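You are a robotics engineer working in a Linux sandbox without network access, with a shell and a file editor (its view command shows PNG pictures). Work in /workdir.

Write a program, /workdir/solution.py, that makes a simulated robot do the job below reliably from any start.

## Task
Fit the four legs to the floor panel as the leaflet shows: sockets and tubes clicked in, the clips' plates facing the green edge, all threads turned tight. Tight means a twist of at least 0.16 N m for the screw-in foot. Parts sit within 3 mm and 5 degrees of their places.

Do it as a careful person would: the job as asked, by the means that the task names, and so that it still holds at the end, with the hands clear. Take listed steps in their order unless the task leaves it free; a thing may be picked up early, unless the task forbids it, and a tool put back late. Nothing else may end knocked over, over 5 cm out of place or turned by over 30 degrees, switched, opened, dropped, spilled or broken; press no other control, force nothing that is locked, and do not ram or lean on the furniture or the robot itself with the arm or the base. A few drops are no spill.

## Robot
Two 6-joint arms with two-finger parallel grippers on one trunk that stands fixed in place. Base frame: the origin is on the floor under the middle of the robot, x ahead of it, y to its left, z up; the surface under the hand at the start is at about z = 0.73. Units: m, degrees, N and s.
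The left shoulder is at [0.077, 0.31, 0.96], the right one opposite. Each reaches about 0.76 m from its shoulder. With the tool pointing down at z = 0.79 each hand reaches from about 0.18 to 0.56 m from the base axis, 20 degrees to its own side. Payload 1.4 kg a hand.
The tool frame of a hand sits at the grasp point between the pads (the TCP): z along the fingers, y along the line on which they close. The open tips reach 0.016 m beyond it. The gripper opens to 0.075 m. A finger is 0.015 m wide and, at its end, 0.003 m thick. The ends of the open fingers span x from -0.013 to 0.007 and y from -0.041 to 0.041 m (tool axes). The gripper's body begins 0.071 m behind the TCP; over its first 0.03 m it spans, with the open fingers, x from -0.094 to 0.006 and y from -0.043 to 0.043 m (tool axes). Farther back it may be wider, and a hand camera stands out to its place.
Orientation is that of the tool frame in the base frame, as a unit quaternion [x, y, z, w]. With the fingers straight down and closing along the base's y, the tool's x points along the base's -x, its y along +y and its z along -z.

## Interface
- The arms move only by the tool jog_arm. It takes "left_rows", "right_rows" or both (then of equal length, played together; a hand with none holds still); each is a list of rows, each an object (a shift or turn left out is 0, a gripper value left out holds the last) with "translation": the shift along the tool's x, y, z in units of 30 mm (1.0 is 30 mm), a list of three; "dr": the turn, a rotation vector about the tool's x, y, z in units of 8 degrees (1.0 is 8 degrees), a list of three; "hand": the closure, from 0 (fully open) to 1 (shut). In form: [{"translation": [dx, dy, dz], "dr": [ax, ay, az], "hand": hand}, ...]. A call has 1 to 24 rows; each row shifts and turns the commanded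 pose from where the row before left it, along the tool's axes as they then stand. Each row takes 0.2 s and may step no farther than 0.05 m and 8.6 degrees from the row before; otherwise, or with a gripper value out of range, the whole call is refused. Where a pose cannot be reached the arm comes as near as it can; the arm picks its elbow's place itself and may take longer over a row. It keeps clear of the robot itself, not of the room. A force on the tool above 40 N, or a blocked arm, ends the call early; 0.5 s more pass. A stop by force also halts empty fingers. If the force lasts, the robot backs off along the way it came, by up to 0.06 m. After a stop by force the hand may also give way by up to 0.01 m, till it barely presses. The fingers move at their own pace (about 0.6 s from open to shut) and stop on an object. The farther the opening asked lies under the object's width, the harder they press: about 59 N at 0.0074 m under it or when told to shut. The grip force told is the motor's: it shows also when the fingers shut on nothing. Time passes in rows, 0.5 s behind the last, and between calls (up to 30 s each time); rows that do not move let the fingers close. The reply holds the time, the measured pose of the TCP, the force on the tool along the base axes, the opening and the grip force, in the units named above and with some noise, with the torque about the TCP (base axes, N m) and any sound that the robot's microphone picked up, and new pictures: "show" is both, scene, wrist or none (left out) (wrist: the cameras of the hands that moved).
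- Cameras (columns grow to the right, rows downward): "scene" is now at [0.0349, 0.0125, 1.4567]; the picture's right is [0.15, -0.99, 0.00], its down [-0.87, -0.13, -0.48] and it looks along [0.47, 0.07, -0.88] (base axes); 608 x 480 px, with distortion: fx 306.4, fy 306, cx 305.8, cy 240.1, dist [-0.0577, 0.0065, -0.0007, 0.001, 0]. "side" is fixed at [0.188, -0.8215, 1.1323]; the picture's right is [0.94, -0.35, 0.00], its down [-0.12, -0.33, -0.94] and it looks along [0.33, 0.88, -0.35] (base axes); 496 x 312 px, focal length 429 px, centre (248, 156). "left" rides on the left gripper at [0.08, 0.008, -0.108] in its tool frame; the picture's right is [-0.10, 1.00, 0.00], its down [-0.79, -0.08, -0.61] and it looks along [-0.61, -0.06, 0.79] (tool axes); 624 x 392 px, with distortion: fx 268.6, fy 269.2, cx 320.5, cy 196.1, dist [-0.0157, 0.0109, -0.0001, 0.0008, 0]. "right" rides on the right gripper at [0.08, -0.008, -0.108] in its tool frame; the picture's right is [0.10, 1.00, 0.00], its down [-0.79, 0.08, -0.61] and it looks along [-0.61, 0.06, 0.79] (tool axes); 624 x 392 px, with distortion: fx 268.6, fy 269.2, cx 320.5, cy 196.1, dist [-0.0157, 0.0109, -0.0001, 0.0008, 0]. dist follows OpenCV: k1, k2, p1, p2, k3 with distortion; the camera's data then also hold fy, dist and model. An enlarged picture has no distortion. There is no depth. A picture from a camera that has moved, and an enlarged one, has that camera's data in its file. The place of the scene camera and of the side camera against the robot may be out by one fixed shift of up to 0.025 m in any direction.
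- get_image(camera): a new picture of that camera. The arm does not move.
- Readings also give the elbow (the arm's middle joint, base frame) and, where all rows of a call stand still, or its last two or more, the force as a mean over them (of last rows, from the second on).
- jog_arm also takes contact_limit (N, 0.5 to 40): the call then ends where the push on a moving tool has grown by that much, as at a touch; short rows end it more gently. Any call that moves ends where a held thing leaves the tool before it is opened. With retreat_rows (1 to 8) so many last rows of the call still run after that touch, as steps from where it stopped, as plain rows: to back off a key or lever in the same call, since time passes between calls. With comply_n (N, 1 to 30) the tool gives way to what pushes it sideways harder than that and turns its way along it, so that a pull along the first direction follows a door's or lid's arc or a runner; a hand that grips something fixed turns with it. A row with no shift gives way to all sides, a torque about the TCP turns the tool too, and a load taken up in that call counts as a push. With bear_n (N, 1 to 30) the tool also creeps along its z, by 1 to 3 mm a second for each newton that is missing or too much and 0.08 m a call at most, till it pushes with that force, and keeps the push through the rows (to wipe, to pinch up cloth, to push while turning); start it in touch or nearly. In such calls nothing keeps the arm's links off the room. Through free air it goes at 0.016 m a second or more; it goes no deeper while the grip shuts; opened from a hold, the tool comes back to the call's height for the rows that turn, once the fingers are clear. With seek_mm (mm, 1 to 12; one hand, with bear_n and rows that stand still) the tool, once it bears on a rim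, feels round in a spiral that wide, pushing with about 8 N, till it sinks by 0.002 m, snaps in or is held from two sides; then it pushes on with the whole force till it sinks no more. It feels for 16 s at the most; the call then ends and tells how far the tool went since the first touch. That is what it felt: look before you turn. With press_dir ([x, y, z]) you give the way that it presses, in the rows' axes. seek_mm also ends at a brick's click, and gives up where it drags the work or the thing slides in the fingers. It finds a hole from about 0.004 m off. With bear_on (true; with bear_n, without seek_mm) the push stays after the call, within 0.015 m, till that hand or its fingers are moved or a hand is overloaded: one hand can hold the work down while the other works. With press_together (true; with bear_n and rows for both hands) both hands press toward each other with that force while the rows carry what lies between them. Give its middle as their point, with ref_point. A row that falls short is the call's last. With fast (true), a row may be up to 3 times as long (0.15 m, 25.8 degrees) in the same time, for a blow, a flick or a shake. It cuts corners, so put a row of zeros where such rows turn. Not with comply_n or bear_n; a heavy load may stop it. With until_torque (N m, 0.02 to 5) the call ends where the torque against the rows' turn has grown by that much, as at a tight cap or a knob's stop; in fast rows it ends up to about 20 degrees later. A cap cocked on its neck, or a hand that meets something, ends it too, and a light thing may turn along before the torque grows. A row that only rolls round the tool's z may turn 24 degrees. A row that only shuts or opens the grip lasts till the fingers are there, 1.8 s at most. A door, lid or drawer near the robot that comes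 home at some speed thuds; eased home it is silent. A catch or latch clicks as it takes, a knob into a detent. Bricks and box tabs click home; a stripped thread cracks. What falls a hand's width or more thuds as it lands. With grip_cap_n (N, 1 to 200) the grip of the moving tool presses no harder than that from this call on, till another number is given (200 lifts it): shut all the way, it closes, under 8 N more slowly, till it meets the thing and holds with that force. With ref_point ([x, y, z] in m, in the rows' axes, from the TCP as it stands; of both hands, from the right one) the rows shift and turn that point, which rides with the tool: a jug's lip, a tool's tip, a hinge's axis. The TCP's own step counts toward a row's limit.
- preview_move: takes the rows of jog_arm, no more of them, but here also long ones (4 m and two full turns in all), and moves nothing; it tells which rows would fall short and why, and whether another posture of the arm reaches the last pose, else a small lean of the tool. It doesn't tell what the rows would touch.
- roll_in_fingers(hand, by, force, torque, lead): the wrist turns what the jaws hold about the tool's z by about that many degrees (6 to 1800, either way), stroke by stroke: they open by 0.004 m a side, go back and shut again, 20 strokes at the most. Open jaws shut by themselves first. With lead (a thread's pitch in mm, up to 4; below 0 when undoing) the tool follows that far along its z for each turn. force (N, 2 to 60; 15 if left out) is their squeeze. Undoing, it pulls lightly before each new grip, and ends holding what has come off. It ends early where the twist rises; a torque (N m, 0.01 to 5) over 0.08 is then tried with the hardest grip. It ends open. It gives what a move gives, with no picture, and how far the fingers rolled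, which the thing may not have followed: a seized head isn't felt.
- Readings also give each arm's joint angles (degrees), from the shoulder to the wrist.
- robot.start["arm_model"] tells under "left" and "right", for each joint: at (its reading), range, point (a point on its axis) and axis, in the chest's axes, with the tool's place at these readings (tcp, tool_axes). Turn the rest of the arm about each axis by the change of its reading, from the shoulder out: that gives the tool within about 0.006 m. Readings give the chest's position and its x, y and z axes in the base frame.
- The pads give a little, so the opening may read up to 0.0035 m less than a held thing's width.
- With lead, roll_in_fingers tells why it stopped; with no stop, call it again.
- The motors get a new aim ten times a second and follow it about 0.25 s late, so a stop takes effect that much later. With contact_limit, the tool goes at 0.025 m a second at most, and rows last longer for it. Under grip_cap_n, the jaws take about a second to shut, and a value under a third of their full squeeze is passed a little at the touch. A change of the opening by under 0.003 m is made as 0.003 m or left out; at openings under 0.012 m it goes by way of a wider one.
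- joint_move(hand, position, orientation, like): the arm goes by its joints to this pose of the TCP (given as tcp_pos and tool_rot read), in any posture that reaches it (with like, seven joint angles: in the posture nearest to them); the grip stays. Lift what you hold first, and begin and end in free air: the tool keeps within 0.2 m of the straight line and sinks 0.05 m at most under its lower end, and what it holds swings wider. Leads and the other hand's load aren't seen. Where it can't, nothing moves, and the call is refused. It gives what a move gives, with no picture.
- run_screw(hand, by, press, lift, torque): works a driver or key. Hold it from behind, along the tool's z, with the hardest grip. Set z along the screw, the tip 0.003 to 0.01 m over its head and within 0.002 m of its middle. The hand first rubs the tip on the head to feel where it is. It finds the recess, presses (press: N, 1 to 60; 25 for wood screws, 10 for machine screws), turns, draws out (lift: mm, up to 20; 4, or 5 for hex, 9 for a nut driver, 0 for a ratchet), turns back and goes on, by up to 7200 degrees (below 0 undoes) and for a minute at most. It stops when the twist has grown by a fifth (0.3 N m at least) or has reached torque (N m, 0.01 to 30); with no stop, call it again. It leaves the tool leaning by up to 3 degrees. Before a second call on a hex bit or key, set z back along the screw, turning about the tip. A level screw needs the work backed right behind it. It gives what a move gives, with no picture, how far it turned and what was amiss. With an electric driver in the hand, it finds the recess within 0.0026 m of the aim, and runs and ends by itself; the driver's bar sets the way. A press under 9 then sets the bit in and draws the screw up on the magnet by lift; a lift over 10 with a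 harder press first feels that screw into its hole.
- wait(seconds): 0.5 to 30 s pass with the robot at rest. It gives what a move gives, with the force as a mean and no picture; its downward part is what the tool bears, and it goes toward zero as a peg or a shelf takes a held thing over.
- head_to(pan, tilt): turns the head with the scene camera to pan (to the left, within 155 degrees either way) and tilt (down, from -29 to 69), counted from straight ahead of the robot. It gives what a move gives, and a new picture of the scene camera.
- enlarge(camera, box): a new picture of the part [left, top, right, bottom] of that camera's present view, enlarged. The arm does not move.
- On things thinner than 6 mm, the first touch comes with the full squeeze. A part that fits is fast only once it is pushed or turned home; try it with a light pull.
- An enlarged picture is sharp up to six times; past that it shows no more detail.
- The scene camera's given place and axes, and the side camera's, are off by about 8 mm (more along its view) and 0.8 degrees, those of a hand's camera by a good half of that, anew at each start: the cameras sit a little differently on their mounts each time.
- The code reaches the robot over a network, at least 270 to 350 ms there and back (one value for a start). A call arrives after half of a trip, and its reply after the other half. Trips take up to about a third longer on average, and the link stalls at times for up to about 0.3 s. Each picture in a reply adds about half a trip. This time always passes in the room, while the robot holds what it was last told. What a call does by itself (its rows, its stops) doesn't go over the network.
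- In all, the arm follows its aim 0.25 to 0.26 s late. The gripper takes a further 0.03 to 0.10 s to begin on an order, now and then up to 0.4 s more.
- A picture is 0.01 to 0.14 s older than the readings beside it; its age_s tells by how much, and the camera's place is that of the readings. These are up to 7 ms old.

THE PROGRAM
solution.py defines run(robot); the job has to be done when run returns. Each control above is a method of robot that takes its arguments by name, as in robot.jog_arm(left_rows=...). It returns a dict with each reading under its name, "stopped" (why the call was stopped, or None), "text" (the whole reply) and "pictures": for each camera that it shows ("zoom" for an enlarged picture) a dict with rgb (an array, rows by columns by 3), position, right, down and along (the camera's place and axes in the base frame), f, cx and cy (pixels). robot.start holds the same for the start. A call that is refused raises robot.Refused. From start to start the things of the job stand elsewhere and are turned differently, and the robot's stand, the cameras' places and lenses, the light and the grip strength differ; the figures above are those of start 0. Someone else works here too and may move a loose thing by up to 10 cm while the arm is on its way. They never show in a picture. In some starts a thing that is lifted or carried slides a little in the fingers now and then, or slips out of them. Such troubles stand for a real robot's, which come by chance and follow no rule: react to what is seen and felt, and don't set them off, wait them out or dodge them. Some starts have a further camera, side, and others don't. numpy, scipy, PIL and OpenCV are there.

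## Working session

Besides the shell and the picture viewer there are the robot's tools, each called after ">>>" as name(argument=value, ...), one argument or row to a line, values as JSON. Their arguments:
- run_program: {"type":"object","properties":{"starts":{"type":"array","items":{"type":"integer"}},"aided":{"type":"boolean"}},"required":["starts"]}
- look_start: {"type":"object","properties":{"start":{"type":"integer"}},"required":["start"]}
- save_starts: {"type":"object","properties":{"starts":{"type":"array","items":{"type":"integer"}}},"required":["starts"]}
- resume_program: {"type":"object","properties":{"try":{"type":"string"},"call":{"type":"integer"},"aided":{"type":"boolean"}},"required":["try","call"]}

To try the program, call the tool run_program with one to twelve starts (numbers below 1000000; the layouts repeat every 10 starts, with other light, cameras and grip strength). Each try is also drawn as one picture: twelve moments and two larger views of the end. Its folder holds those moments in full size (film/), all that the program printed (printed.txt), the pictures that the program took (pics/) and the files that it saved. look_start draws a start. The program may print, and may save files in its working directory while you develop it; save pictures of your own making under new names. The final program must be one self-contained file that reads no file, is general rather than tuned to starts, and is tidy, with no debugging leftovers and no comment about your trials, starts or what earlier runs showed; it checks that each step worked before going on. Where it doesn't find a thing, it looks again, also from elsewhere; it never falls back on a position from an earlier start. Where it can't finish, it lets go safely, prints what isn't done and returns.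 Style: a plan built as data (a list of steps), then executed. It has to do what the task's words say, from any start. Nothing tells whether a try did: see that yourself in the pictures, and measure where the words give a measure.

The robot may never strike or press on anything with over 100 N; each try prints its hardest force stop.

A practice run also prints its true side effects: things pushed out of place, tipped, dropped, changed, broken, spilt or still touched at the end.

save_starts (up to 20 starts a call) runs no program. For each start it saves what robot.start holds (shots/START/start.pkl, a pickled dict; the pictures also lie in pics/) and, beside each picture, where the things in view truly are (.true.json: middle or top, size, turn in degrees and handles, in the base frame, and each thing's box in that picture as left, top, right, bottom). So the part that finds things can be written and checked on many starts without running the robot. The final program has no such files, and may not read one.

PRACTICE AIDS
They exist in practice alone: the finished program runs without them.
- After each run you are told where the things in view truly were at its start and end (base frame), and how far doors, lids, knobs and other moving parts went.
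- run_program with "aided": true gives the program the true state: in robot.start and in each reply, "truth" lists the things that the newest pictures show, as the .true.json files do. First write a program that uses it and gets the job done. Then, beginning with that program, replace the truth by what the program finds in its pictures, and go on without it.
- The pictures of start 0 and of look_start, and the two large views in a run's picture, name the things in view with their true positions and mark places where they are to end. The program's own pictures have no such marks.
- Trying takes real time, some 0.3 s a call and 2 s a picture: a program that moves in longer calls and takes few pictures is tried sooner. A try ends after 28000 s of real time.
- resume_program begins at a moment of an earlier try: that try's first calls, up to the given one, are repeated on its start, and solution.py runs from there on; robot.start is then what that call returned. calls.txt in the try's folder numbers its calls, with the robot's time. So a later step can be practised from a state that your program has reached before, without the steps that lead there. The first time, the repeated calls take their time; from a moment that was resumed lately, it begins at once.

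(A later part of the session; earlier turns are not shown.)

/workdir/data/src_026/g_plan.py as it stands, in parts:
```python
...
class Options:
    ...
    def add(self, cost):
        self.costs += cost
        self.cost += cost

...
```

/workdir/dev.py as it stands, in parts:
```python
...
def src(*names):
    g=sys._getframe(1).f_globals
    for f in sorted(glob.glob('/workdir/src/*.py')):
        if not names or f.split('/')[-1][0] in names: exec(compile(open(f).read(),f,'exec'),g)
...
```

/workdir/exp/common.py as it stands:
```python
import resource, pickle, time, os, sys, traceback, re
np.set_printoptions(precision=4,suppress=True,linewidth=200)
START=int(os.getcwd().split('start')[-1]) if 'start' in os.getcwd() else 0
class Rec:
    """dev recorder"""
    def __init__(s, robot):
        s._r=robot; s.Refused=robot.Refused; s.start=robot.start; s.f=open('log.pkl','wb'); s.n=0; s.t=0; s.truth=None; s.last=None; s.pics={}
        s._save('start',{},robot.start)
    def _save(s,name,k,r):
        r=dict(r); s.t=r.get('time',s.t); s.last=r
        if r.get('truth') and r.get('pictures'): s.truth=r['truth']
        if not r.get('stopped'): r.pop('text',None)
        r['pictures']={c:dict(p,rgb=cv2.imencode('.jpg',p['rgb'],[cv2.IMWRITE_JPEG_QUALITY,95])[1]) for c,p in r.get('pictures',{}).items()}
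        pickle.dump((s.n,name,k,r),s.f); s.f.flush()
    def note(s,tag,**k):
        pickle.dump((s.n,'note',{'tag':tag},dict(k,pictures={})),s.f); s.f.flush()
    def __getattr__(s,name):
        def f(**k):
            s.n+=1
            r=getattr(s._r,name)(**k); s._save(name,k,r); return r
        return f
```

```bash
cd /workdir && cat src/c_vision.py
```

```text
# --------------------------------------------------------------------------------------
# Seeing: fitting the kit's edges to pictures
# --------------------------------------------------------------------------------------

def stated_camera(picture):
    axes = np.stack([picture["right"], picture["down"], picture["along"]], 1)
    return pose(Rotation.from_matrix(axes).as_matrix(), picture["position"])


def spread(metres, degrees):
    """Covariance of a pose that is known to about so much."""
    return np.diag(np.concatenate([np.broadcast_to(metres, 3), np.broadcast_to(degrees, 3) * DEG]) ** 2)


def sample(image, pixels):
    flat = pixels.reshape(len(pixels), -1, 2).astype(np.float32)
    values = cv2.remap(image, flat, None, cv2.INTER_LINEAR, borderMode=cv2.BORDER_REPLICATE)
    return values.reshape(pixels.shape[:-1] + image.shape[2:])


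class View:
    """A picture, the pose of its camera in the board's frame, and what is hidden in it."""

    def __init__(self, picture, camera):
        self.rgb = np.asarray(picture["rgb"], np.float32)
        self.size = np.array(self.rgb.shape[1::-1])
        self.focal = np.array([picture["f"], picture.get("fy", picture["f"])], float)
        self.centre = np.array([picture["cx"], picture["cy"]], float)
        self.dist = np.array(picture.get("dist", np.zeros(5)), float)
        self.camera = camera
        self.hidden = np.zeros(self.rgb.shape[:2], np.uint8)

    @property
    def eye(self):
        return self.camera[:3, 3]

    def project(self, points):
        local = (points - self.eye) @ self.camera[:3, :3]
        flat = np.clip(local[..., :2] / np.maximum(local[..., 2:], 5 * MM), -2.0, 2.0)
        if self.dist.any():
            k1, k2, p1, p2 = self.dist[:4]
            x, y = flat[..., 0], flat[..., 1]
            r2 = x * x + y * y
            gain = 1 + k1 * r2 + k2 * r2 * r2
            flat = np.stack([x * gain + 2 * p1 * x * y + p2 * (r2 + 2 * x * x),
                             y * gain + 2 * p2 * x * y + p1 * (r2 + 2 * y * y)], -1)
        return flat * self.focal + self.centre

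    def ray(self, pixels):
        """The lines of sight through pixels, with the distortion left out."""
        flat = (pixels - self.centre) / self.focal
        return np.concatenate([flat, np.ones_like(flat[..., :1])], -1) @ self.camera[:3, :3].T

    def on_level(self, pixels, z):
        rays = self.ray(pixels)
        return self.eye + rays * (z - self.eye[2]) / np.minimum(rays[..., 2:], -0.05)

    def copy(self, **changes):
        other = copy.copy(self)
        vars(other).update({"hidden": self.hidden.copy(), **changes})
        other.size = np.array(other.hidden.shape[::-1])
        return other

    def shrunk(self, scale):
        rgb, hidden = (cv2.resize(image, None, fx=scale, fy=scale, interpolation=cv2.INTER_AREA) for image in (self.rgb, self.hidden))
        return self.copy(rgb=rgb, hidden=hidden, focal=self.focal * scale, centre=(self.centre + 0.5) * scale - 0.5)

    def cropped(self, corner, size):
        """An empty square of this view, to paint on."""
        return self.copy(hidden=np.zeros((size, size), np.uint8), centre=self.centre - corner)

    def shows(self, pixels, border=3):
        within = np.all((pixels > border) & (pixels < self.size - 1 - border), -1)
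        index = np.clip(pixels + 0.5, 0, self.size - 1).astype(int)
        return within & (self.hidden[index[..., 1], index[..., 0]] == 0)

    def paint(self, mask, pieces, margin=0):
        for piece in pieces:
            hull = cv2.convexHull(np.round(self.project(piece) * 4).astype(np.int32))
            cv2.fillConvexPoly(mask, hull, 1, shift=2)
            if margin:
                cv2.polylines(mask, [hull], True, 1, 2 * margin, shift=2)
        return mask

    def hide(self, pieces, margin=3):
        self.paint(self.hidden, pieces, margin)

    def warmth(self, blur=1.0):
        soft = cv2.GaussianBlur(self.rgb, (0, 0), blur)
        return np.log((soft[..., 0] + 6) / (soft[..., 2] + 6))


def find_edges(view, shape, points, tangents, kinds, reach):
    """Looks across each model edge for an edge in the picture, within reach (pixels, one for each point).

    Returns the pixels, their normals, the offsets at which edges lie, and the edges' contrast.
    """
    pixels = view.project(points)
    along = unit(view.project(points + 1e-4 * tangents) - pixels)
    normals = along[:, ::-1] * [-1, 1]
    stride = max(0.5, reach.max() / 14)
    offsets = np.arange(-int(reach.max() / stride) - 5, int(reach.max() / stride) + 6) * stride
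    line = pixels[:, None] + offsets[:, None] * normals[:, None]
    profile = sum(sample(view.rgb, line + s * max(1, stride) * along[:, None]) for s in (-1, 0, 1)) / 3
    sigma = max(1.0 / stride, 1.0)
    light = profile.mean(2)
    level = light.mean(1, keepdims=True) + 15
    rise = ndimage.gaussian_filter1d(light, sigma, order=1) * sigma * 2.5 / level
    tint = ndimage.gaussian_filter1d(profile[..., 0] - profile[..., 2], sigma, order=1) * sigma * 2.5 / level
    either = np.hypot(rise, tint)
    outline = np.hypot(np.maximum(rise, 0), tint) if shape.dark else either
    wood = -ndimage.gaussian_filter1d(profile[..., 0], sigma, order=1) * sigma * 2.5 / level
    stripe = (ndimage.gaussian_filter1d(light, sigma) - ndimage.gaussian_filter1d(light, 2.5 * sigma)) * 2.5 / level
    strength = np.choose(kinds[:, None], [outline, either, stripe, wood])
    before, middle, after = strength[:, :-2], strength[:, 1:-1], strength[:, 2:]
    closeness = (offsets[1:-1] / reach[:, None]) ** 2
    peaks = np.where((middle > before) & (middle >= after) & (closeness <= 1), middle * np.exp(-0.7 * closeness), 0)
    rows, best = np.arange(len(points)), peaks.argmax(1)
    a, b, c = before[rows, best], middle[rows, best], after[rows, best]
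    found = offsets[best + 1] + stride * np.clip(0.5 * (a - c) / np.minimum(a - 2 * b + c, -1e-9), -0.5, 0.5)
    return pixels, normals, found, np.where(peaks[rows, best] > 0, b, 0)


class Edges:
    """A shape's edges at pose T, measured against a view. The reach is in metres at the edge, or in pixels."""

    def __init__(self, view, shape, T, reach, in_pixels=False):
        points, tangents, kinds = shape.edges(apply(inverse(T), view.eye))
        points, tangents = apply(T, points), tangents @ T[:3, :3].T
        shown = view.shows(view.project(points))
        points, tangents, self.kinds = points[shown], tangents[shown], kinds[shown]
        self.points, self.slope, self.error, self.hit = points, points, np.zeros(0), np.zeros(0, bool)
        if len(points):
            pixel = np.maximum((points - view.eye) @ view.camera[:3, 2], 0.02) / view.focal[0]
            window = np.full(len(points), float(reach)) if in_pixels else np.maximum(reach / pixel, 2.0)
            pixels, normals, found, contrast = find_edges(view, shape, points, tangents, self.kinds, window)
            slope = np.stack([np.sum((view.project(points + 1e-5 * e) - pixels) * normals, 1) for e in np.eye(3)], 1) / 1e-5
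            noise = np.maximum(window / 5, 0.35) * np.where(self.kinds == CREASE, 1.6, 1.0)
            good = contrast > 0.07
            self.points, self.slope, self.error = points[good], (slope / noise[:, None])[good], (found / noise)[good]
            self.hit = good & (abs(found) < np.maximum(1.0, 0 if in_pixels else 0.7 * MM / pixel))

    def rows(self, pivot):
        """How each error changes with a shift of the pivot and a turn about it."""
        return np.concatenate([self.slope, np.cross(self.points - pivot, self.slope)], 1)

    def share(self, *kinds):
        """The share of the edge points of these kinds that lie on an edge in the picture."""
        chosen = np.isin(self.kinds, kinds)
        return self.hit[chosen].sum() / (chosen.sum() + 2)

    @property
    def support(self):
        return self.share(OUTLINE, CREASE, STRIPE, WOOD_EDGE)


@dataclass
class Fit:
    pose: np.ndarray
    covariance: np.ndarray                          # of a shift of the pivot and a turn about it
    edges: Edges


def turned_about(T, pivot, step):
    R = rot(step[3:])
    return pose(R, pivot + step[:3] - R @ pivot) @ T


def mismatch(A, B, pivot):
    """The shift of the pivot and the turn about it that carry pose A to pose B."""
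    D = B @ inverse(A)
    return np.concatenate([(D[..., :3, :3] @ pivot[..., None])[..., 0] + D[..., :3, 3] - pivot, rotvec(D[..., :3, :3])], -1)


def robust_step(rows, error, covariance, drift):
    """The step that best removes the errors, heeding few of the large ones, and its covariance."""
    prior, step = np.linalg.inv(covariance), np.zeros(len(drift))
    for softness in (3.0, 2.0, 1.5, 1.0, 1.0):
        weight = 0.25 / (1 + ((error - rows @ step) / softness) ** 2)
        information = (rows.T * weight) @ rows + prior
        step = np.linalg.solve(information, (rows.T * weight) @ error - prior @ drift)
    return step, np.linalg.inv(information)


def fit(shape, view, T, covariance, reaches, pivot=None, in_pixels=False, expected=None):
    """Moves a shape from pose T till its edges lie on those in the view, narrowing the search through the reaches.

    The covariance tells how far the shape may be from the expected pose (T, if none is given).
    """
    expected = T if expected is None else expected
    anchor = shape.middle if pivot is None else apply(inverse(expected), pivot)
    for reach in reaches:
        edges, centre = Edges(view, shape, T, reach, in_pixels), apply(T, anchor)
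        step, doubt = robust_step(edges.rows(centre), edges.error, covariance, mismatch(expected, T, apply(expected, anchor)))
        T = turned_about(T, centre, step)
    if shape.round:
        T = pose(swing(expected[:3, 2], T[:3, 2]) @ expected[:3, :3], T[:3, 3])
    return Fit(T, doubt, edges)


CLOSE_REACHES = np.array([4, 2.5, 1.5, 1, 0.7]) * MM


def fit_widely(shape, view, T, covariance, pivot, steps, good_enough):
    """Fits a part seen from close by; where that is poor, also from each of the steps away from pose T."""
    found = fit(shape, view, T, covariance, CLOSE_REACHES, pivot)
    if found.edges.support > good_enough:
        return found
    starts = [turned_about(T, pivot, np.array(step)) for step in steps]
    starts.sort(key=lambda start: -fit(shape, view, start, covariance, CLOSE_REACHES[:2], pivot).edges.support)
    others = [fit(shape, view, start, 2 * covariance, np.append(4 * MM, CLOSE_REACHES), pivot) for start in starts[:4]]
    best = max(others, key=lambda other: other.edges.support)
    return best if best.edges.support > max(found.edges.support + 0.08, 0.55) else found


def right_way_round(view, found, covariance):
    """A tube's fit, or the one end for end where that clearly meets its stripes and bore better."""
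    turned = fit(SHAPES["tube"], view, found.pose @ END_FOR_END, covariance, CLOSE_REACHES[2:])
    return turned if turned.edges.share(CREASE, STRIPE) > max(found.edges.share(CREASE, STRIPE) + 0.15, 0.5) else found


def locate_camera(view, panel, pivot, covariance, play, reaches, landmarks=()):
    """Corrects the view's camera from the woodwork's edges, and the pose of the panel, which lies loose.

    Play is how far the panel may have slid. Landmarks are (view, shape, pose on the panel) of things fitted to it.
    Returns the panel's pose, the camera's covariance, and the edges of the board and of the panel.
    """
    prior = np.diag(np.concatenate([np.zeros(6), [play ** 2, play ** 2, (play / 0.2) ** 2]]))
    prior[:6, :6] = covariance
    drift = np.zeros(9)
    for reach in reaches:
        groups = [Edges(view, FIXTURE_EDGES, np.eye(4), reach, True), Edges(view, PANEL_EDGES, panel, reach, True)]
        for own_view, shape, T in landmarks:
            own_view.camera = view.camera
            groups.append(Edges(own_view, shape, panel @ T, reach, True))
        rows = [np.column_stack([g.rows(pivot), g.rows(panel[:3, 3])[:, [0, 1, 5]] * (g is not groups[0])]) for g in groups]
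        step, doubt = robust_step(np.concatenate(rows), np.concatenate([g.error for g in groups]), prior, drift)
        drift += step
        view.camera = inverse(turned_about(np.eye(4), pivot, step[:6])) @ view.camera
        panel = turned_about(panel, panel[:3, 3], np.array([*step[6:8], 0, 0, 0, step[8]]))
    return panel, doubt[:6, :6], groups[0], groups[1]


def search_board(view):
    """The board's pose in the frame of the view's camera pose, from the pattern of blue and wood."""
    cell = 5 * MM
    xs, ys = np.arange(0.05, 1.0, cell), np.arange(-0.9, 0.9, cell)
    grid = np.stack(np.broadcast_arrays(xs[:, None], ys, BOARD_TOP), -1)
    flat = sample(view.warmth(), view.project(grid))
    local = np.stack(np.broadcast_arrays(np.arange(-0.2, 0.22, cell)[:, None], np.arange(-0.49, 0.49, cell), 0.0), -1)
    best = (-1.0, None)
    for yaw in np.arange(-24, 25, 2) * DEG:
        pattern = (ground(local @ rot(EZ * yaw)) != BOARD_TOP).astype(np.float32)
        _, score, _, (column, row) = cv2.minMaxLoc(cv2.matchTemplate(flat, pattern, cv2.TM_CCOEFF_NORMED))
        if score > best[0]:
            best = (score, pose(rot(EZ * yaw), np.array([xs[row], ys[column], 0]) - local[0, 0]))
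    return best[1] if best[0] > 0.4 else None


def shown_ground(view, panel, border):
    """Points on and round the board that the view shows, and which of them are on the blue."""
    points = corners(np.arange(-0.185, 0.21, 0.011), np.arange(-0.48, 0.49, 0.011), [0])
    points[:, 2] = ground(points, panel)
    points = points[view.shows(view.project(points), border)]
    return points, points[:, 2] == BOARD_TOP


def search_camera(view, panel, pivot, metres, degrees):
    """Turns and shifts the view's camera about the pivot till the pattern of blue and wood is met."""
    points, blue = shown_ground(view, panel, 25)
    if min(blue.sum(), (~blue).sum()) < 20:
        return
    wanted = unit(blue.mean() - blue)
    random = np.random.default_rng(0)
    best, width = np.zeros(6), np.array([metres] * 3 + [degrees * DEG] * 3)
    for blur in (10, 7, 5, 3, 2):
        warmth = view.warmth(blur)
        steps = best + np.concatenate([np.zeros((1, 6)), random.normal(size=(150, 6))]) * width
        moved = (points - pivot) @ np.swapaxes(rot(steps[:, 3:]), 1, 2) + (pivot + steps[:, None, :3])
        seen = sample(warmth, view.project(moved))
        score = unit(seen - seen.mean(1, keepdims=True)) @ wanted
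        best, width = steps[np.argsort(-score)[:5]].mean(0), width * 0.6
    view.camera = inverse(turned_about(np.eye(4), pivot, best)) @ view.camera


def search_panel(view):
    """The panel's rough pose: where its edges have wood within and none without."""
    tries = corners(np.arange(-0.11, 0.111, 0.006), np.arange(-0.11, 0.111, 0.006), np.arange(-30, 31, 3) * DEG)
    rim = corners((-0.115, 0.135), np.linspace(-0.13, 0.13, 9), [PANEL_TOP])
    sides = corners(np.linspace(-0.1, 0.12, 8), (-0.15, 0.15), [PANEL_TOP])
    outward = np.concatenate([np.sign(rim) * EX, np.sign(sides) * EY]) * 0.009
    poses, warmth = pose(rot(tries[:, 2:] * EZ), tries * [1, 1, 0]), view.warmth(4)
    within, without = (sample(warmth, view.project(apply(poses, np.concatenate([rim, sides]) + way * outward))) for way in (-1, 1))
    return poses[(within - without).sum(1).argmax()]


# --------------------------------------------------------------------------------------
# Finding the loose parts
# --------------------------------------------------------------------------------------

def tilted(*tilts):
    """Axes of a round part for each (tilt from upright in degrees, number of directions)."""
    return [tool_axes(k * 2 * np.pi / count, np.pi - tilt * DEG) for tilt, count in tilts for k in range(count)]


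def spun(tip, count):
    return [rot(EZ * k * 2 * np.pi / count) @ rot(tip * DEG) for k in range(count)]


RESTING = {                                         # the ways in which a part lies on a flat top
    "socket": tilted((0, 1), (26, 16), (109, 18), (180, 1)),
    "tube": tilted((0, 1), (90, 40), (180, 1)),
    "foot": tilted((0, 1), (63, 18), (180, 1)),
    "clip": spun(EX * 0, 30) + spun(EY * -90, 16) + spun(EX * 90, 16),
}
LEANING = {                                         # and further ones against something
    "socket": tilted((13, 8), (45, 14), (80, 14)),
    "tube": tilted((20, 8), (45, 12), (78, 30), (102, 30)),
    "foot": tilted((18, 8), (35, 12), (50, 14), (90, 14), (160, 8)),
    "clip": spun(EY * 90, 12),
}


def stitched(overview, pictures, focal=1400.0):
    """One view made of enlarged pictures, each as bright as its part of the overview."""
    tiles = [View(picture, overview.camera) for picture in pictures]
    spans = np.array([(-tile.centre / tile.focal, (tile.size - tile.centre) / tile.focal) for tile in tiles])
    centre, size = -spans.min((0, 1)) * focal, np.ceil(np.ptp(spans, axis=(0, 1)) * focal).astype(int).tolist()
    view = View({"rgb": np.zeros((size[1], size[0], 3)), "f": focal, "cx": centre[0], "cy": centre[1]}, overview.camera)
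    view.hidden[:] = 1
    for tile in tiles:
        rays = tile.ray(corners(*(np.linspace(0.1, 0.9, 20) * n for n in tile.size), [0])[:, :2]) + tile.eye
        gain = np.median((sample(overview.rgb, overview.project(rays)[None]) + 5) / (sample(tile.rgb, tile.project(rays)[None]) + 5))
        scale = focal / tile.focal
        onto = np.column_stack([np.diag(scale), centre - scale * tile.centre])
        cv2.warpAffine(tile.rgb * np.float32(gain), onto, size, view.rgb, cv2.INTER_LINEAR, cv2.BORDER_TRANSPARENT)
        cv2.warpAffine(tile.hidden, onto, size, view.hidden, cv2.INTER_NEAREST, cv2.BORDER_TRANSPARENT)
    return view


def rested(shape, T, eye, panel):
    """Pose T, slid along the line of sight till the part rests on the woodwork."""
    middle = apply(T, shape.middle)
    slides = (np.arange(TABLE_TOP + 0.005, PANEL_TOP + 0.075, 0.7 * MM) - middle[2])[:, None] * (eye - middle) / (eye - middle)[2]
    points = apply(T, shape.points) + slides[:, None]
    clear = (points[..., 2] - ground(points, panel, 2 * MM, holes=True)).min(1) > -0.4 * MM
    return shift(*slides[clear.argmax()]) @ T


@dataclass
class Guess:
    kind: str
    pose: np.ndarray
    resting: bool
    cover: float = 1.3
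    score: float = 0.0


def grain_of(view):
    """How the picture's edges run at each pixel: a vector at twice their angle, of length 1 for a clear edge."""
    light = np.log(cv2.GaussianBlur(view.rgb.mean(2), (0, 0), 0.9) + 15)
    dx, dy = (cv2.Sobel(light, cv2.CV_32F, *order, scale=1 / 8) for order in ((1, 0), (0, 1)))
    grain = np.dstack([dy * dy - dx * dx, -2 * dx * dy]) / (dx * dx + dy * dy + 0.025 ** 2)[..., None]
    return cv2.GaussianBlur(grain, (0, 0), 0.8)


class Finder:
    """Finds parts in a view by their colour, which is neither the board's blue nor wood, and by their outline."""
    CELL = 1.6 * MM

    def __init__(self, view, panel):
        self.view, self.panel, self.grain = view, panel, grain_of(view)
        self.small = small = view.shrunk(min(1.0, norm(view.eye - view.on_level(view.size / 2, BOARD_TOP)) / view.focal[0] / self.CELL))
        points, blue = shown_ground(small, panel, 2)
        warmth, light = small.warmth(0.6), small.rgb.mean(2)
        cold, warm, bright = (np.median(sample(image, small.project(points[chosen])[None])) if chosen.any() else np.nan
                              for image, chosen in ((warmth, blue), (warmth, ~blue), (light, blue)))
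        self.light = light / bright
        tone = (warmth - cold) / (warm - cold)
        coloured = np.clip(np.minimum((tone - 0.11) / 0.06, (0.72 - tone) / 0.1), -1, 1)
        dark = np.clip((0.30 - self.light) / 0.08, -1, 1)
        x, y, _ = small.on_level(np.moveaxis(np.indices(small.size), 0, -1), TABLE_TOP).T
        self.zone = (x > TABLE[0] + 0.003) & (x < 0.232) & (abs(y) < TABLE[3] - 0.004)
        plain = self.zone & ~self._mask([apply(panel, mark) for mark in PANEL_MARKS], 1)
        self.likeness = np.where(plain, np.maximum(coloured, np.where(tone < 1.0, dark, -1)), np.maximum(dark, 0))
        for T, blocks, holes in ((np.eye(4), RACKS, RACK_HOLES), (panel, [PANEL], PANEL_HOLES)):
            bores = self._mask([apply(T, circle(r + 2 * MM, z) + [x, y, 0]) for x, y, z, r in holes])
            for block in blocks:
                x0, x1, y0, y1, z = block + np.array([3, -3, 3, -3, 0]) * MM
                top = self._mask([apply(T, corners((x0, x1), (y0, y1), [z]))]) & plain & ~bores & (small.hidden == 0)
                if top.sum() > 100:
                    shade, tint = (image[top] / np.percentile(image[top], 65) for image in (light, tone))
                    self.likeness[top] = np.maximum(self.likeness[top], np.clip(np.maximum(0.58 - shade, 0.78 - tint) / 0.07, -1, 1))
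        self.likeness = np.nan_to_num(self.likeness * (small.hidden == 0)).astype(np.float32)
        self.tried = np.zeros_like(self.zone)

    def _mask(self, pieces, margin=0):
        return self.small.paint(np.zeros_like(self.small.hidden), pieces, margin) > 0

    def score(self, shape, found):
        """How well a fit explains the picture: about 1 for a part in full view."""
        inside = self._mask([apply(found.pose, piece) for piece in shape.pieces])
        filled = self.likeness[inside].sum() / (abs(self.likeness[inside]).sum() + 0.15 * inside.sum() + 1)
        shade = np.percentile(self.light[inside], 75) if inside.any() else 0
        wrong_shade = np.clip((shade - 1.0) / 0.3 if shape.dark else (1.0 - shade) / 0.3, 0, 1)
        return 0.45 * found.edges.share(OUTLINE) + 0.3 * found.edges.share(CREASE, STRIPE) + 0.3 * filled - 0.3 * wrong_shade

    def claim(self, shape, T):
        """Takes a part that is accounted for out of the search."""
        pieces = [apply(T, piece) for piece in shape.pieces]
        self.likeness[self._mask(pieces)] = 0
        self.tried |= self._mask(pieces, 1)
        self.view.hide(pieces, 1)

    def _cover(self, kind, seed):
        """For each way of lying, the pose whose silhouette best covers the patch round the seed, and how well."""
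        shape, small = SHAPES[kind], self.small
        place = small.on_level(seed, BOARD_TOP + 0.02)
        half = int(shape.radius * 1.25 * small.focal[0] / ((place - small.eye) @ small.camera[:3, 2])) + 3
        window = cv2.getRectSubPix(self.likeness, (4 * half + 1,) * 2, tuple(map(float, seed)))
        stamp_view = small.cropped(seed - half, 2 * half + 1)
        for number, axes in enumerate(RESTING[kind] + LEANING[kind]):
            T = pose(axes, place - axes @ shape.middle)
            stamp = stamp_view.paint(np.zeros_like(stamp_view.hidden), [apply(T, piece) for piece in shape.pieces])
            ring = cv2.dilate(stamp, np.ones((5, 5), np.uint8)) - stamp
            match = cv2.matchTemplate(window, np.float32(stamp / stamp.sum() - 0.6 * ring / ring.sum()), cv2.TM_CCORR)
            _, best, _, at = cv2.minMaxLoc(match, stamp[::-1, ::-1].copy())
            T = pose(axes, small.on_level(seed + at - half, place[2]) - axes @ shape.middle)
            yield Guess(kind, T, number < len(RESTING[kind]), best)

    def _align(self, guess):
        """Slides a guess to where the picture's edges run most like its own."""
        shape, view = SHAPES[guess.kind], self.view
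        points, tangents, _ = shape.edges(apply(inverse(guess.pose), view.eye))
        pixels, ahead = (view.project(apply(guess.pose, p)) for p in (points, points + 1e-4 * tangents))
        direction = 2 * np.arctan2(*(ahead - pixels).T[::-1])
        offsets = corners(range(-8, 9), range(-8, 9), [0])[:, :2] * max(1, view.focal[0] / self.small.focal[0] / 2.7)
        grain = sample(self.grain, pixels + offsets[:, None])
        response = (grain[..., 0] @ np.cos(direction) + grain[..., 1] @ np.sin(direction)) / (len(points) + 10)
        middle = apply(guess.pose, shape.middle)
        guess.pose = shift(*view.on_level(view.project(middle) + offsets[response.argmax()], middle[2]) - middle) @ guess.pose
        guess.score = guess.cover + 1.5 * response.max()
        return guess

    def refine(self, guess, reaches=(2, 1.5)):
        shape, T = SHAPES[guess.kind], guess.pose
        tilt = 1.0 if guess.resting else 6.0
        for lateral, stage in ((0.003, reaches), (0.002, (1.2, 1.0))):
            found = fit(shape, self.view, rested(shape, T, self.view.eye, self.panel),
                        spread([lateral, lateral, 0.0007], [tilt, tilt, 10]), np.array(stage) * MM)
            T = found.pose
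        return Guess(guess.kind, T, guess.resting, guess.cover,
                     self.score(shape, found) + 0.15 * (guess.cover - 1.3) + 0.04 * guess.resting)

    def seated(self, kind, seat):
        """How well, and just where, a part of this kind shows at its seat on a leg."""
        shape = MOUNTED[kind]
        starts = {"clip": [seat @ pose(R) for R in spun(EX * 0, 24)],
                  "foot": [shift(0, 0, -down * MM) @ seat for down in (0, 3, 6, 9)]}.get(kind, [seat])
        fits = [fit(shape, self.view, T, spread([0.7 * MM, 0.7 * MM, 1.5 * MM], [1, 1, 6]), np.array([3, 2, 1.2, 1]) * MM) for T in starts]
        return max((Guess(kind, found.pose, True, score=self.score(shape, found)) for found in fits), key=lambda g: g.score)

    def _explain(self, seed):
        """The part that best explains the patch round the seed."""
        guesses = sorted((g for kind in SHAPES for g in self._cover(kind, seed)), key=lambda g: -g.cover)
        guesses = [g for i, g in enumerate(guesses) if g.cover > max(0.55, guesses[0].cover - 0.4) and (i < 30 or g.resting)]
        guesses = sorted(map(self._align, guesses[:70]), key=lambda g: -g.score)
        guesses = [g for i, g in enumerate(guesses) if g.score > guesses[0].score - 0.25
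                   and (i < 7 or (g.kind != "clip" and abs(g.pose[2, 2]) > 0.99))]
        best = max(map(self.refine, guesses), key=lambda g: g.score, default=None)
        if best is None:
            return None
        freed = [self.refine(Guess(best.kind, best.pose, False, best.cover), reaches) for reaches in ((2, 1.5), (4, 3, 2))]
        best = max(best, *freed, key=lambda g: g.score)
        if best.kind == "tube":
            best = max(best, self.refine(Guess("tube", best.pose @ END_FOR_END, best.resting, best.cover)), key=lambda g: g.score)
        return best

    def search(self, hints=()):
        """Returns a guess for each part that shows and has not been claimed. The hints are tried first."""
        parts = []
        for hint in hints:
            found = max((self.refine(hint, reaches) for reaches in ((2, 1.5), (5, 3, 2))), key=lambda g: g.score)
            if found.score > 0.7:
                parts.append(found)
                self.claim(SHAPES[found.kind], found.pose)
        for _ in range(40):
            depth = cv2.distanceTransform(np.uint8((self.likeness > 0.3) & self.zone & ~self.tried), cv2.DIST_L2, 3)
            _, thickness, _, seed = cv2.minMaxLoc(depth)
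            if thickness < 3.2:
                break
            best = self._explain(np.array(seed))
            if best and best.score > 0.55 and apply(best.pose, SHAPES[best.kind].middle)[0] > TABLE[0] + 0.005:
                parts.append(best)
                self.claim(SHAPES[best.kind], best.pose)
            self.tried |= cv2.circle(np.zeros_like(self.small.hidden), seed, int(1.5 * thickness) + 4, 1, -1) > 0
        return parts
```

```bash
cd /workdir && cat src/*.py | awk 'length>120' | wc -l; cat src/*.py | awk 'length>130' | wc -l;  cat src/*.py | awk 'length>140' | wc -l; cat > unused.py <<'E'
import ast,re,glob,collections
s=''.join(open(f).read() for f in sorted(glob.glob('src/*.py'))); t=ast.parse(s)
words=collections.Counter(re.findall(r'[A-Za-z_]\w*',re.sub(r'#.*|"""[\s\S]*?"""','',s)))
names=set()
for n in ast.walk(t):
    if isinstance(n,(ast.FunctionDef,ast.ClassDef)): names.add(n.name)
    if isinstance(n,ast.Name) and isinstance(n.ctx,ast.Store): names.add(n.id)
    if isinstance(n,ast.Attribute) and isinstance(n.ctx,ast.Store): names.add(n.attr)
print('once:',[n for n in names if words[n]<2])
loads={n.attr for n in ast.walk(t) if isinstance(n,ast.Attribute) and isinstance(n.ctx,ast.Load)}
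print('attrs never read:',{n.attr for n in ast.walk(t) if isinstance(n,ast.Attribute) and isinstance(n.ctx,ast.Store)}-loads)
for f in ast.walk(t):
    if isinstance(f,ast.FunctionDef):
        used={n.id for n in ast.walk(f) if isinstance(n,ast.Name) and isinstance(n.ctx,ast.Load)}
        st={n.id for n in ast.walk(f) if isinstance(n,ast.Name) and isinstance(n.ctx,ast.Store)}|{a.arg for a in f.args.args}
        u=st-used-{'_','self'}
        if u: print(f.name,u)
E
python unused.py; for f in src/*.py; do awk -v f=$f 'length>125{print f":"NR": "$0}' $f; done
```

```text
47
12
2
once: ['__call__', 'run', 'wrap']
attrs never read: {'reply'}
set_up {'dither'}
make_room {'dither'}
inspect {'dither'}
edges {'eye'}
edges {'eye'}
src/c_vision.py:65:         rgb, hidden = (cv2.resize(image, None, fx=scale, fy=scale, interpolation=cv2.INTER_AREA) for image in (self.rgb, self.hidden))
src/c_vision.py:194:         step, doubt = robust_step(edges.rows(centre), edges.error, covariance, mismatch(expected, T, apply(expected, anchor)))
src/c_vision.py:293:     within, without = (sample(warmth, view.project(apply(poses, np.concatenate([rim, sides]) + way * outward))) for way in (-1, 1))
src/c_vision.py:333:         gain = np.median((sample(overview.rgb, overview.project(rays)[None]) + 5) / (sample(tile.rgb, tile.project(rays)[None]) + 5))
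src/c_vision.py:344:     slides = (np.arange(TABLE_TOP + 0.005, PANEL_TOP + 0.075, 0.7 * MM) - middle[2])[:, None] * (eye - middle) / (eye - middle)[2]
src/c_vision.py:373:         self.small = small = view.shrunk(min(1.0, norm(view.eye - view.on_level(view.size / 2, BOARD_TOP)) / view.focal[0] / self.CELL))
src/c_vision.py:393:                     self.likeness[top] = np.maximum(self.likeness[top], np.clip(np.maximum(0.58 - shade, 0.78 - tint) / 0.07, -1, 1))
src/c_vision.py:441:         guess.pose = shift(*view.on_level(view.project(middle) + offsets[response.argmax()], middle[2]) - middle) @ guess.pose
src/c_vision.py:460:         fits = [fit(shape, self.view, T, spread([0.7 * MM, 0.7 * MM, 1.5 * MM], [1, 1, 6]), np.array([3, 2, 1.2, 1]) * MM) for T in starts]
src/c_vision.py:476:             best = max(best, self.refine(Guess("tube", best.pose @ END_FOR_END, best.resting, best.cover)), key=lambda g: g.score)
src/d_world.py:165:                     gap[near] = np.minimum(gap[near], part.shape.distance(apply(inverse(part.pose), centres[near])) - wide[near])
src/f_move.py:81:                 needed = np.minimum(np.minimum(gaps[0] + 0.25 * travelled, gaps[-1] + 0.25 * (travelled[-1] - travelled)), 0.02)
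src/f_move.py:171:         standing = [part for part in bench.parts if part.leg == leg and part.state == "fitted" and part.kind in ("socket", "tube")]
src/f_move.py:178:         for far_off, play, reaches in ((size > 0.012, 0.5 * MM, wide if size > 0.005 else near), (False, 4 * MM, wide), (True, 4 * MM, wide)):
src/f_move.py:183:             panel, covariance, fixed, top = locate_camera(trial, bench.panel, pivot, 4 * doubt + spread(0.002, 0.5), play, reaches, landmarks)
src/f_move.py:201:             steps = [(x, y, 0, 0, 0, turn * DEG) for x, y, turn in corners((-0.007, 0, 0.007), (-0.007, 0, 0.007), (-12, 0, 12))]
src/f_move.py:222:         slides = [(x, 0, z, 0, turn * DEG, 0) for x, z, turn in corners((-0.006, 0, 0.006), (-0.006, 0, 0.006), range(-24, 25, 12))]
src/f_move.py:252:             if (not mounted or len(arm.model.fixes) < 4) and self.look_down(arm, 0, -MIRROR[arm.side] * y, lean, turn, tilt, reach):
src/f_move.py:307:             if (carrier is None or bench.fitted(carrier, leg)) and not (kind in ("socket", "tube") and bench.fitted(kind, leg)):
src/f_move.py:326:         for guess in sorted(finder.search([Guess(part.kind, part.pose, False) for part in last_seen]), key=lambda g: -g.score):
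src/g_plan.py:89:             way = [at @ shift(0, 0, -back) for back in (0, 0.018, STAND_OFF)] + [shift(0, 0, up) @ at for up in (lift / 2, lift)]
src/g_plan.py:141:             costs[spins] += weigh_entries(self.bench, self.arms[a], self.tools[g, spins], self.grasps[g].width, self.part, self.lift)[0]
```

```bash
cd /workdir && grep -n "reply\b" exp/*.py | grep -E "dbg|common" | head; grep -n "wrap(" exp/dbg.py exp/common.py dev.py | head -3; for f in src/*.py; do awk -v f=$f 'length>120 && length<=125{print f":"NR": "$0}' $f; done
```

```text
exp/dbg.py:67:    old(arm,T,point,force); log('    bear %.0f'%force,'off',mm(apply(arm.tool,point)-apply(T,point)),'turn %.1f'%(norm(between(T,arm.tool)[3:])/DEG),'F',arm.reply[arm.side+'_wrist_force'],arm.reply.get('heard',''))
exp/dbg.py:71:    if arm.reply.get('heard'): log('    push %.0f'%max(forces),arm.reply.get('heard',''))
exp/dbg.py:85:    if arm.reply.get('heard') and 'snap' not in str(arm.reply['heard']): log('    HEARD',arm.reply['heard'])
exp/dbg.py:135:      'arms':{s:(dict(vars(a),robot=None,model=None,picture=None,reply=dict(a.reply,pictures={}),held=parts.index(a.held) if a.held in parts else None),dict(vars(a.model))) for s,a in c.arms.items()}}
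src/b_shapes.py:139:         pieces += [corners((back, -inner), (-neck, neck), (0, height)), corners((front, back), (-half, half), (0, height))]
src/b_shapes.py:151:         return np.concatenate([self.rims, posts]), np.concatenate([self.rim_tangents, np.tile(EZ, (len(posts), 1))]), kinds
src/b_shapes.py:198:     for p, blocks, bores in ((points, (BOARD, *RACKS), RACK_HOLES), (apply(inverse(panel), points), [PANEL], PANEL_HOLES)):
src/c_vision.py:137:             slope = np.stack([np.sum((view.project(points + 1e-5 * e) - pixels) * normals, 1) for e in np.eye(3)], 1) / 1e-5
src/c_vision.py:172:     return np.concatenate([(D[..., :3, :3] @ pivot[..., None])[..., 0] + D[..., :3, 3] - pivot, rotvec(D[..., :3, :3])], -1)
src/c_vision.py:236:         rows = [np.column_stack([g.rows(pivot), g.rows(panel[:3, 3])[:, [0, 1, 5]] * (g is not groups[0])]) for g in groups]
src/c_vision.py:406:         return 0.45 * found.edges.share(OUTLINE) + 0.3 * found.edges.share(CREASE, STRIPE) + 0.3 * filled - 0.3 * wrong_shade
src/c_vision.py:461:         return max((Guess(kind, found.pose, True, score=self.score(shape, found)) for found in fits), key=lambda g: g.score)
src/c_vision.py:466:         guesses = [g for i, g in enumerate(guesses) if g.cover > max(0.55, guesses[0].cover - 0.4) and (i < 30 or g.resting)]
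src/c_vision.py:473:         freed = [self.refine(Guess(best.kind, best.pose, False, best.cover), reaches) for reaches in ((2, 1.5), (4, 3, 2))]
src/d_world.py:44: LEAFLET = (shift(0.212, 0.13, TABLE_TOP) @ pose(rot(EY * 27 * DEG)) @ shift(0.05, 0, 0.185), np.array([0.05, 0.27, 0.125]))
src/d_world.py:73:     hemmed: bool = False                            # whether it lies so that the fingers have to graze what is next to it
src/e_arm.py:27:     PRIOR = np.concatenate([[0.015] * 3, np.array([0.5, 0.5, 1, 0.7, 1, 1, 3, 3, 3]) * DEG, [0.005] * 3, [0.45 * DEG] * 3])
src/f_move.py:7:     return solve_joints(side, pose(tool_axes(azimuth, 10 * DEG), ARM_BASE[side] + heading(azimuth) * 0.28 + EZ * 0.04))[0]
src/f_move.py:155:         fits = [fit(Fingers(arm.width), view, pose(p=view.camera[:3, 2] * depth), spread(0.005, 0.45), (16, 10, 6, 3, 2),
src/f_move.py:211:         if loose and 1.5 * MM < norm(slide[:3, 3]) < 7 * MM:     # it does lie on the woodwork, so the hand is that far off
src/f_move.py:224:             found = fit(part.shape, view, before, doubt / 4, CLOSE_REACHES, PAD)    # its closed end does not show a tilt
src/f_move.py:274:                 base = inverse(pose(rot(EZ * np.arctan2(board[1, 0], board[0, 0])), apply(board, EZ * 0.75) * [1, 1, 0]))
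src/g_plan.py:50:                                 for z, width, cost in ((9, 46.5, 0), (2, 46.5, 0.3), (14, 46.5, 0.3), (-16, 19.4, 0.5)))),
src/g_plan.py:54:                       *(((-7.5, y, 17), 53, 2, False, (-110, -90, -70, -35, -20, 0, 20, 32, 40, 46, 70, 90, 110), (90, -90))
src/g_plan.py:157:     """Poses at which a part can be set down, spread over the flat and free places of the woodwork; the roomiest first."""
src/g_plan.py:215:             return Move(first.part, goal.arms[a], goal.grasps[g], None if second is goal else second.place, to_go[chain_[0]])
src/g_plan.py:293:     """The arm and grasp with which a foot on its leg is best turned, and the spins at which a stroke begins and ends."""
src/g_plan.py:310:                 if length * step > 20 * DEG and room[3, (first + length // 2) % len(tools)] > 2 * DEG and merit > best[0]:
src/h_work.py:240:     poses = bench.seat("clip", clip.leg) @ pose(rot(np.linspace(askew, 0, int(abs(askew) / (4 * DEG)) + 2)[1:, None] * EZ))
```

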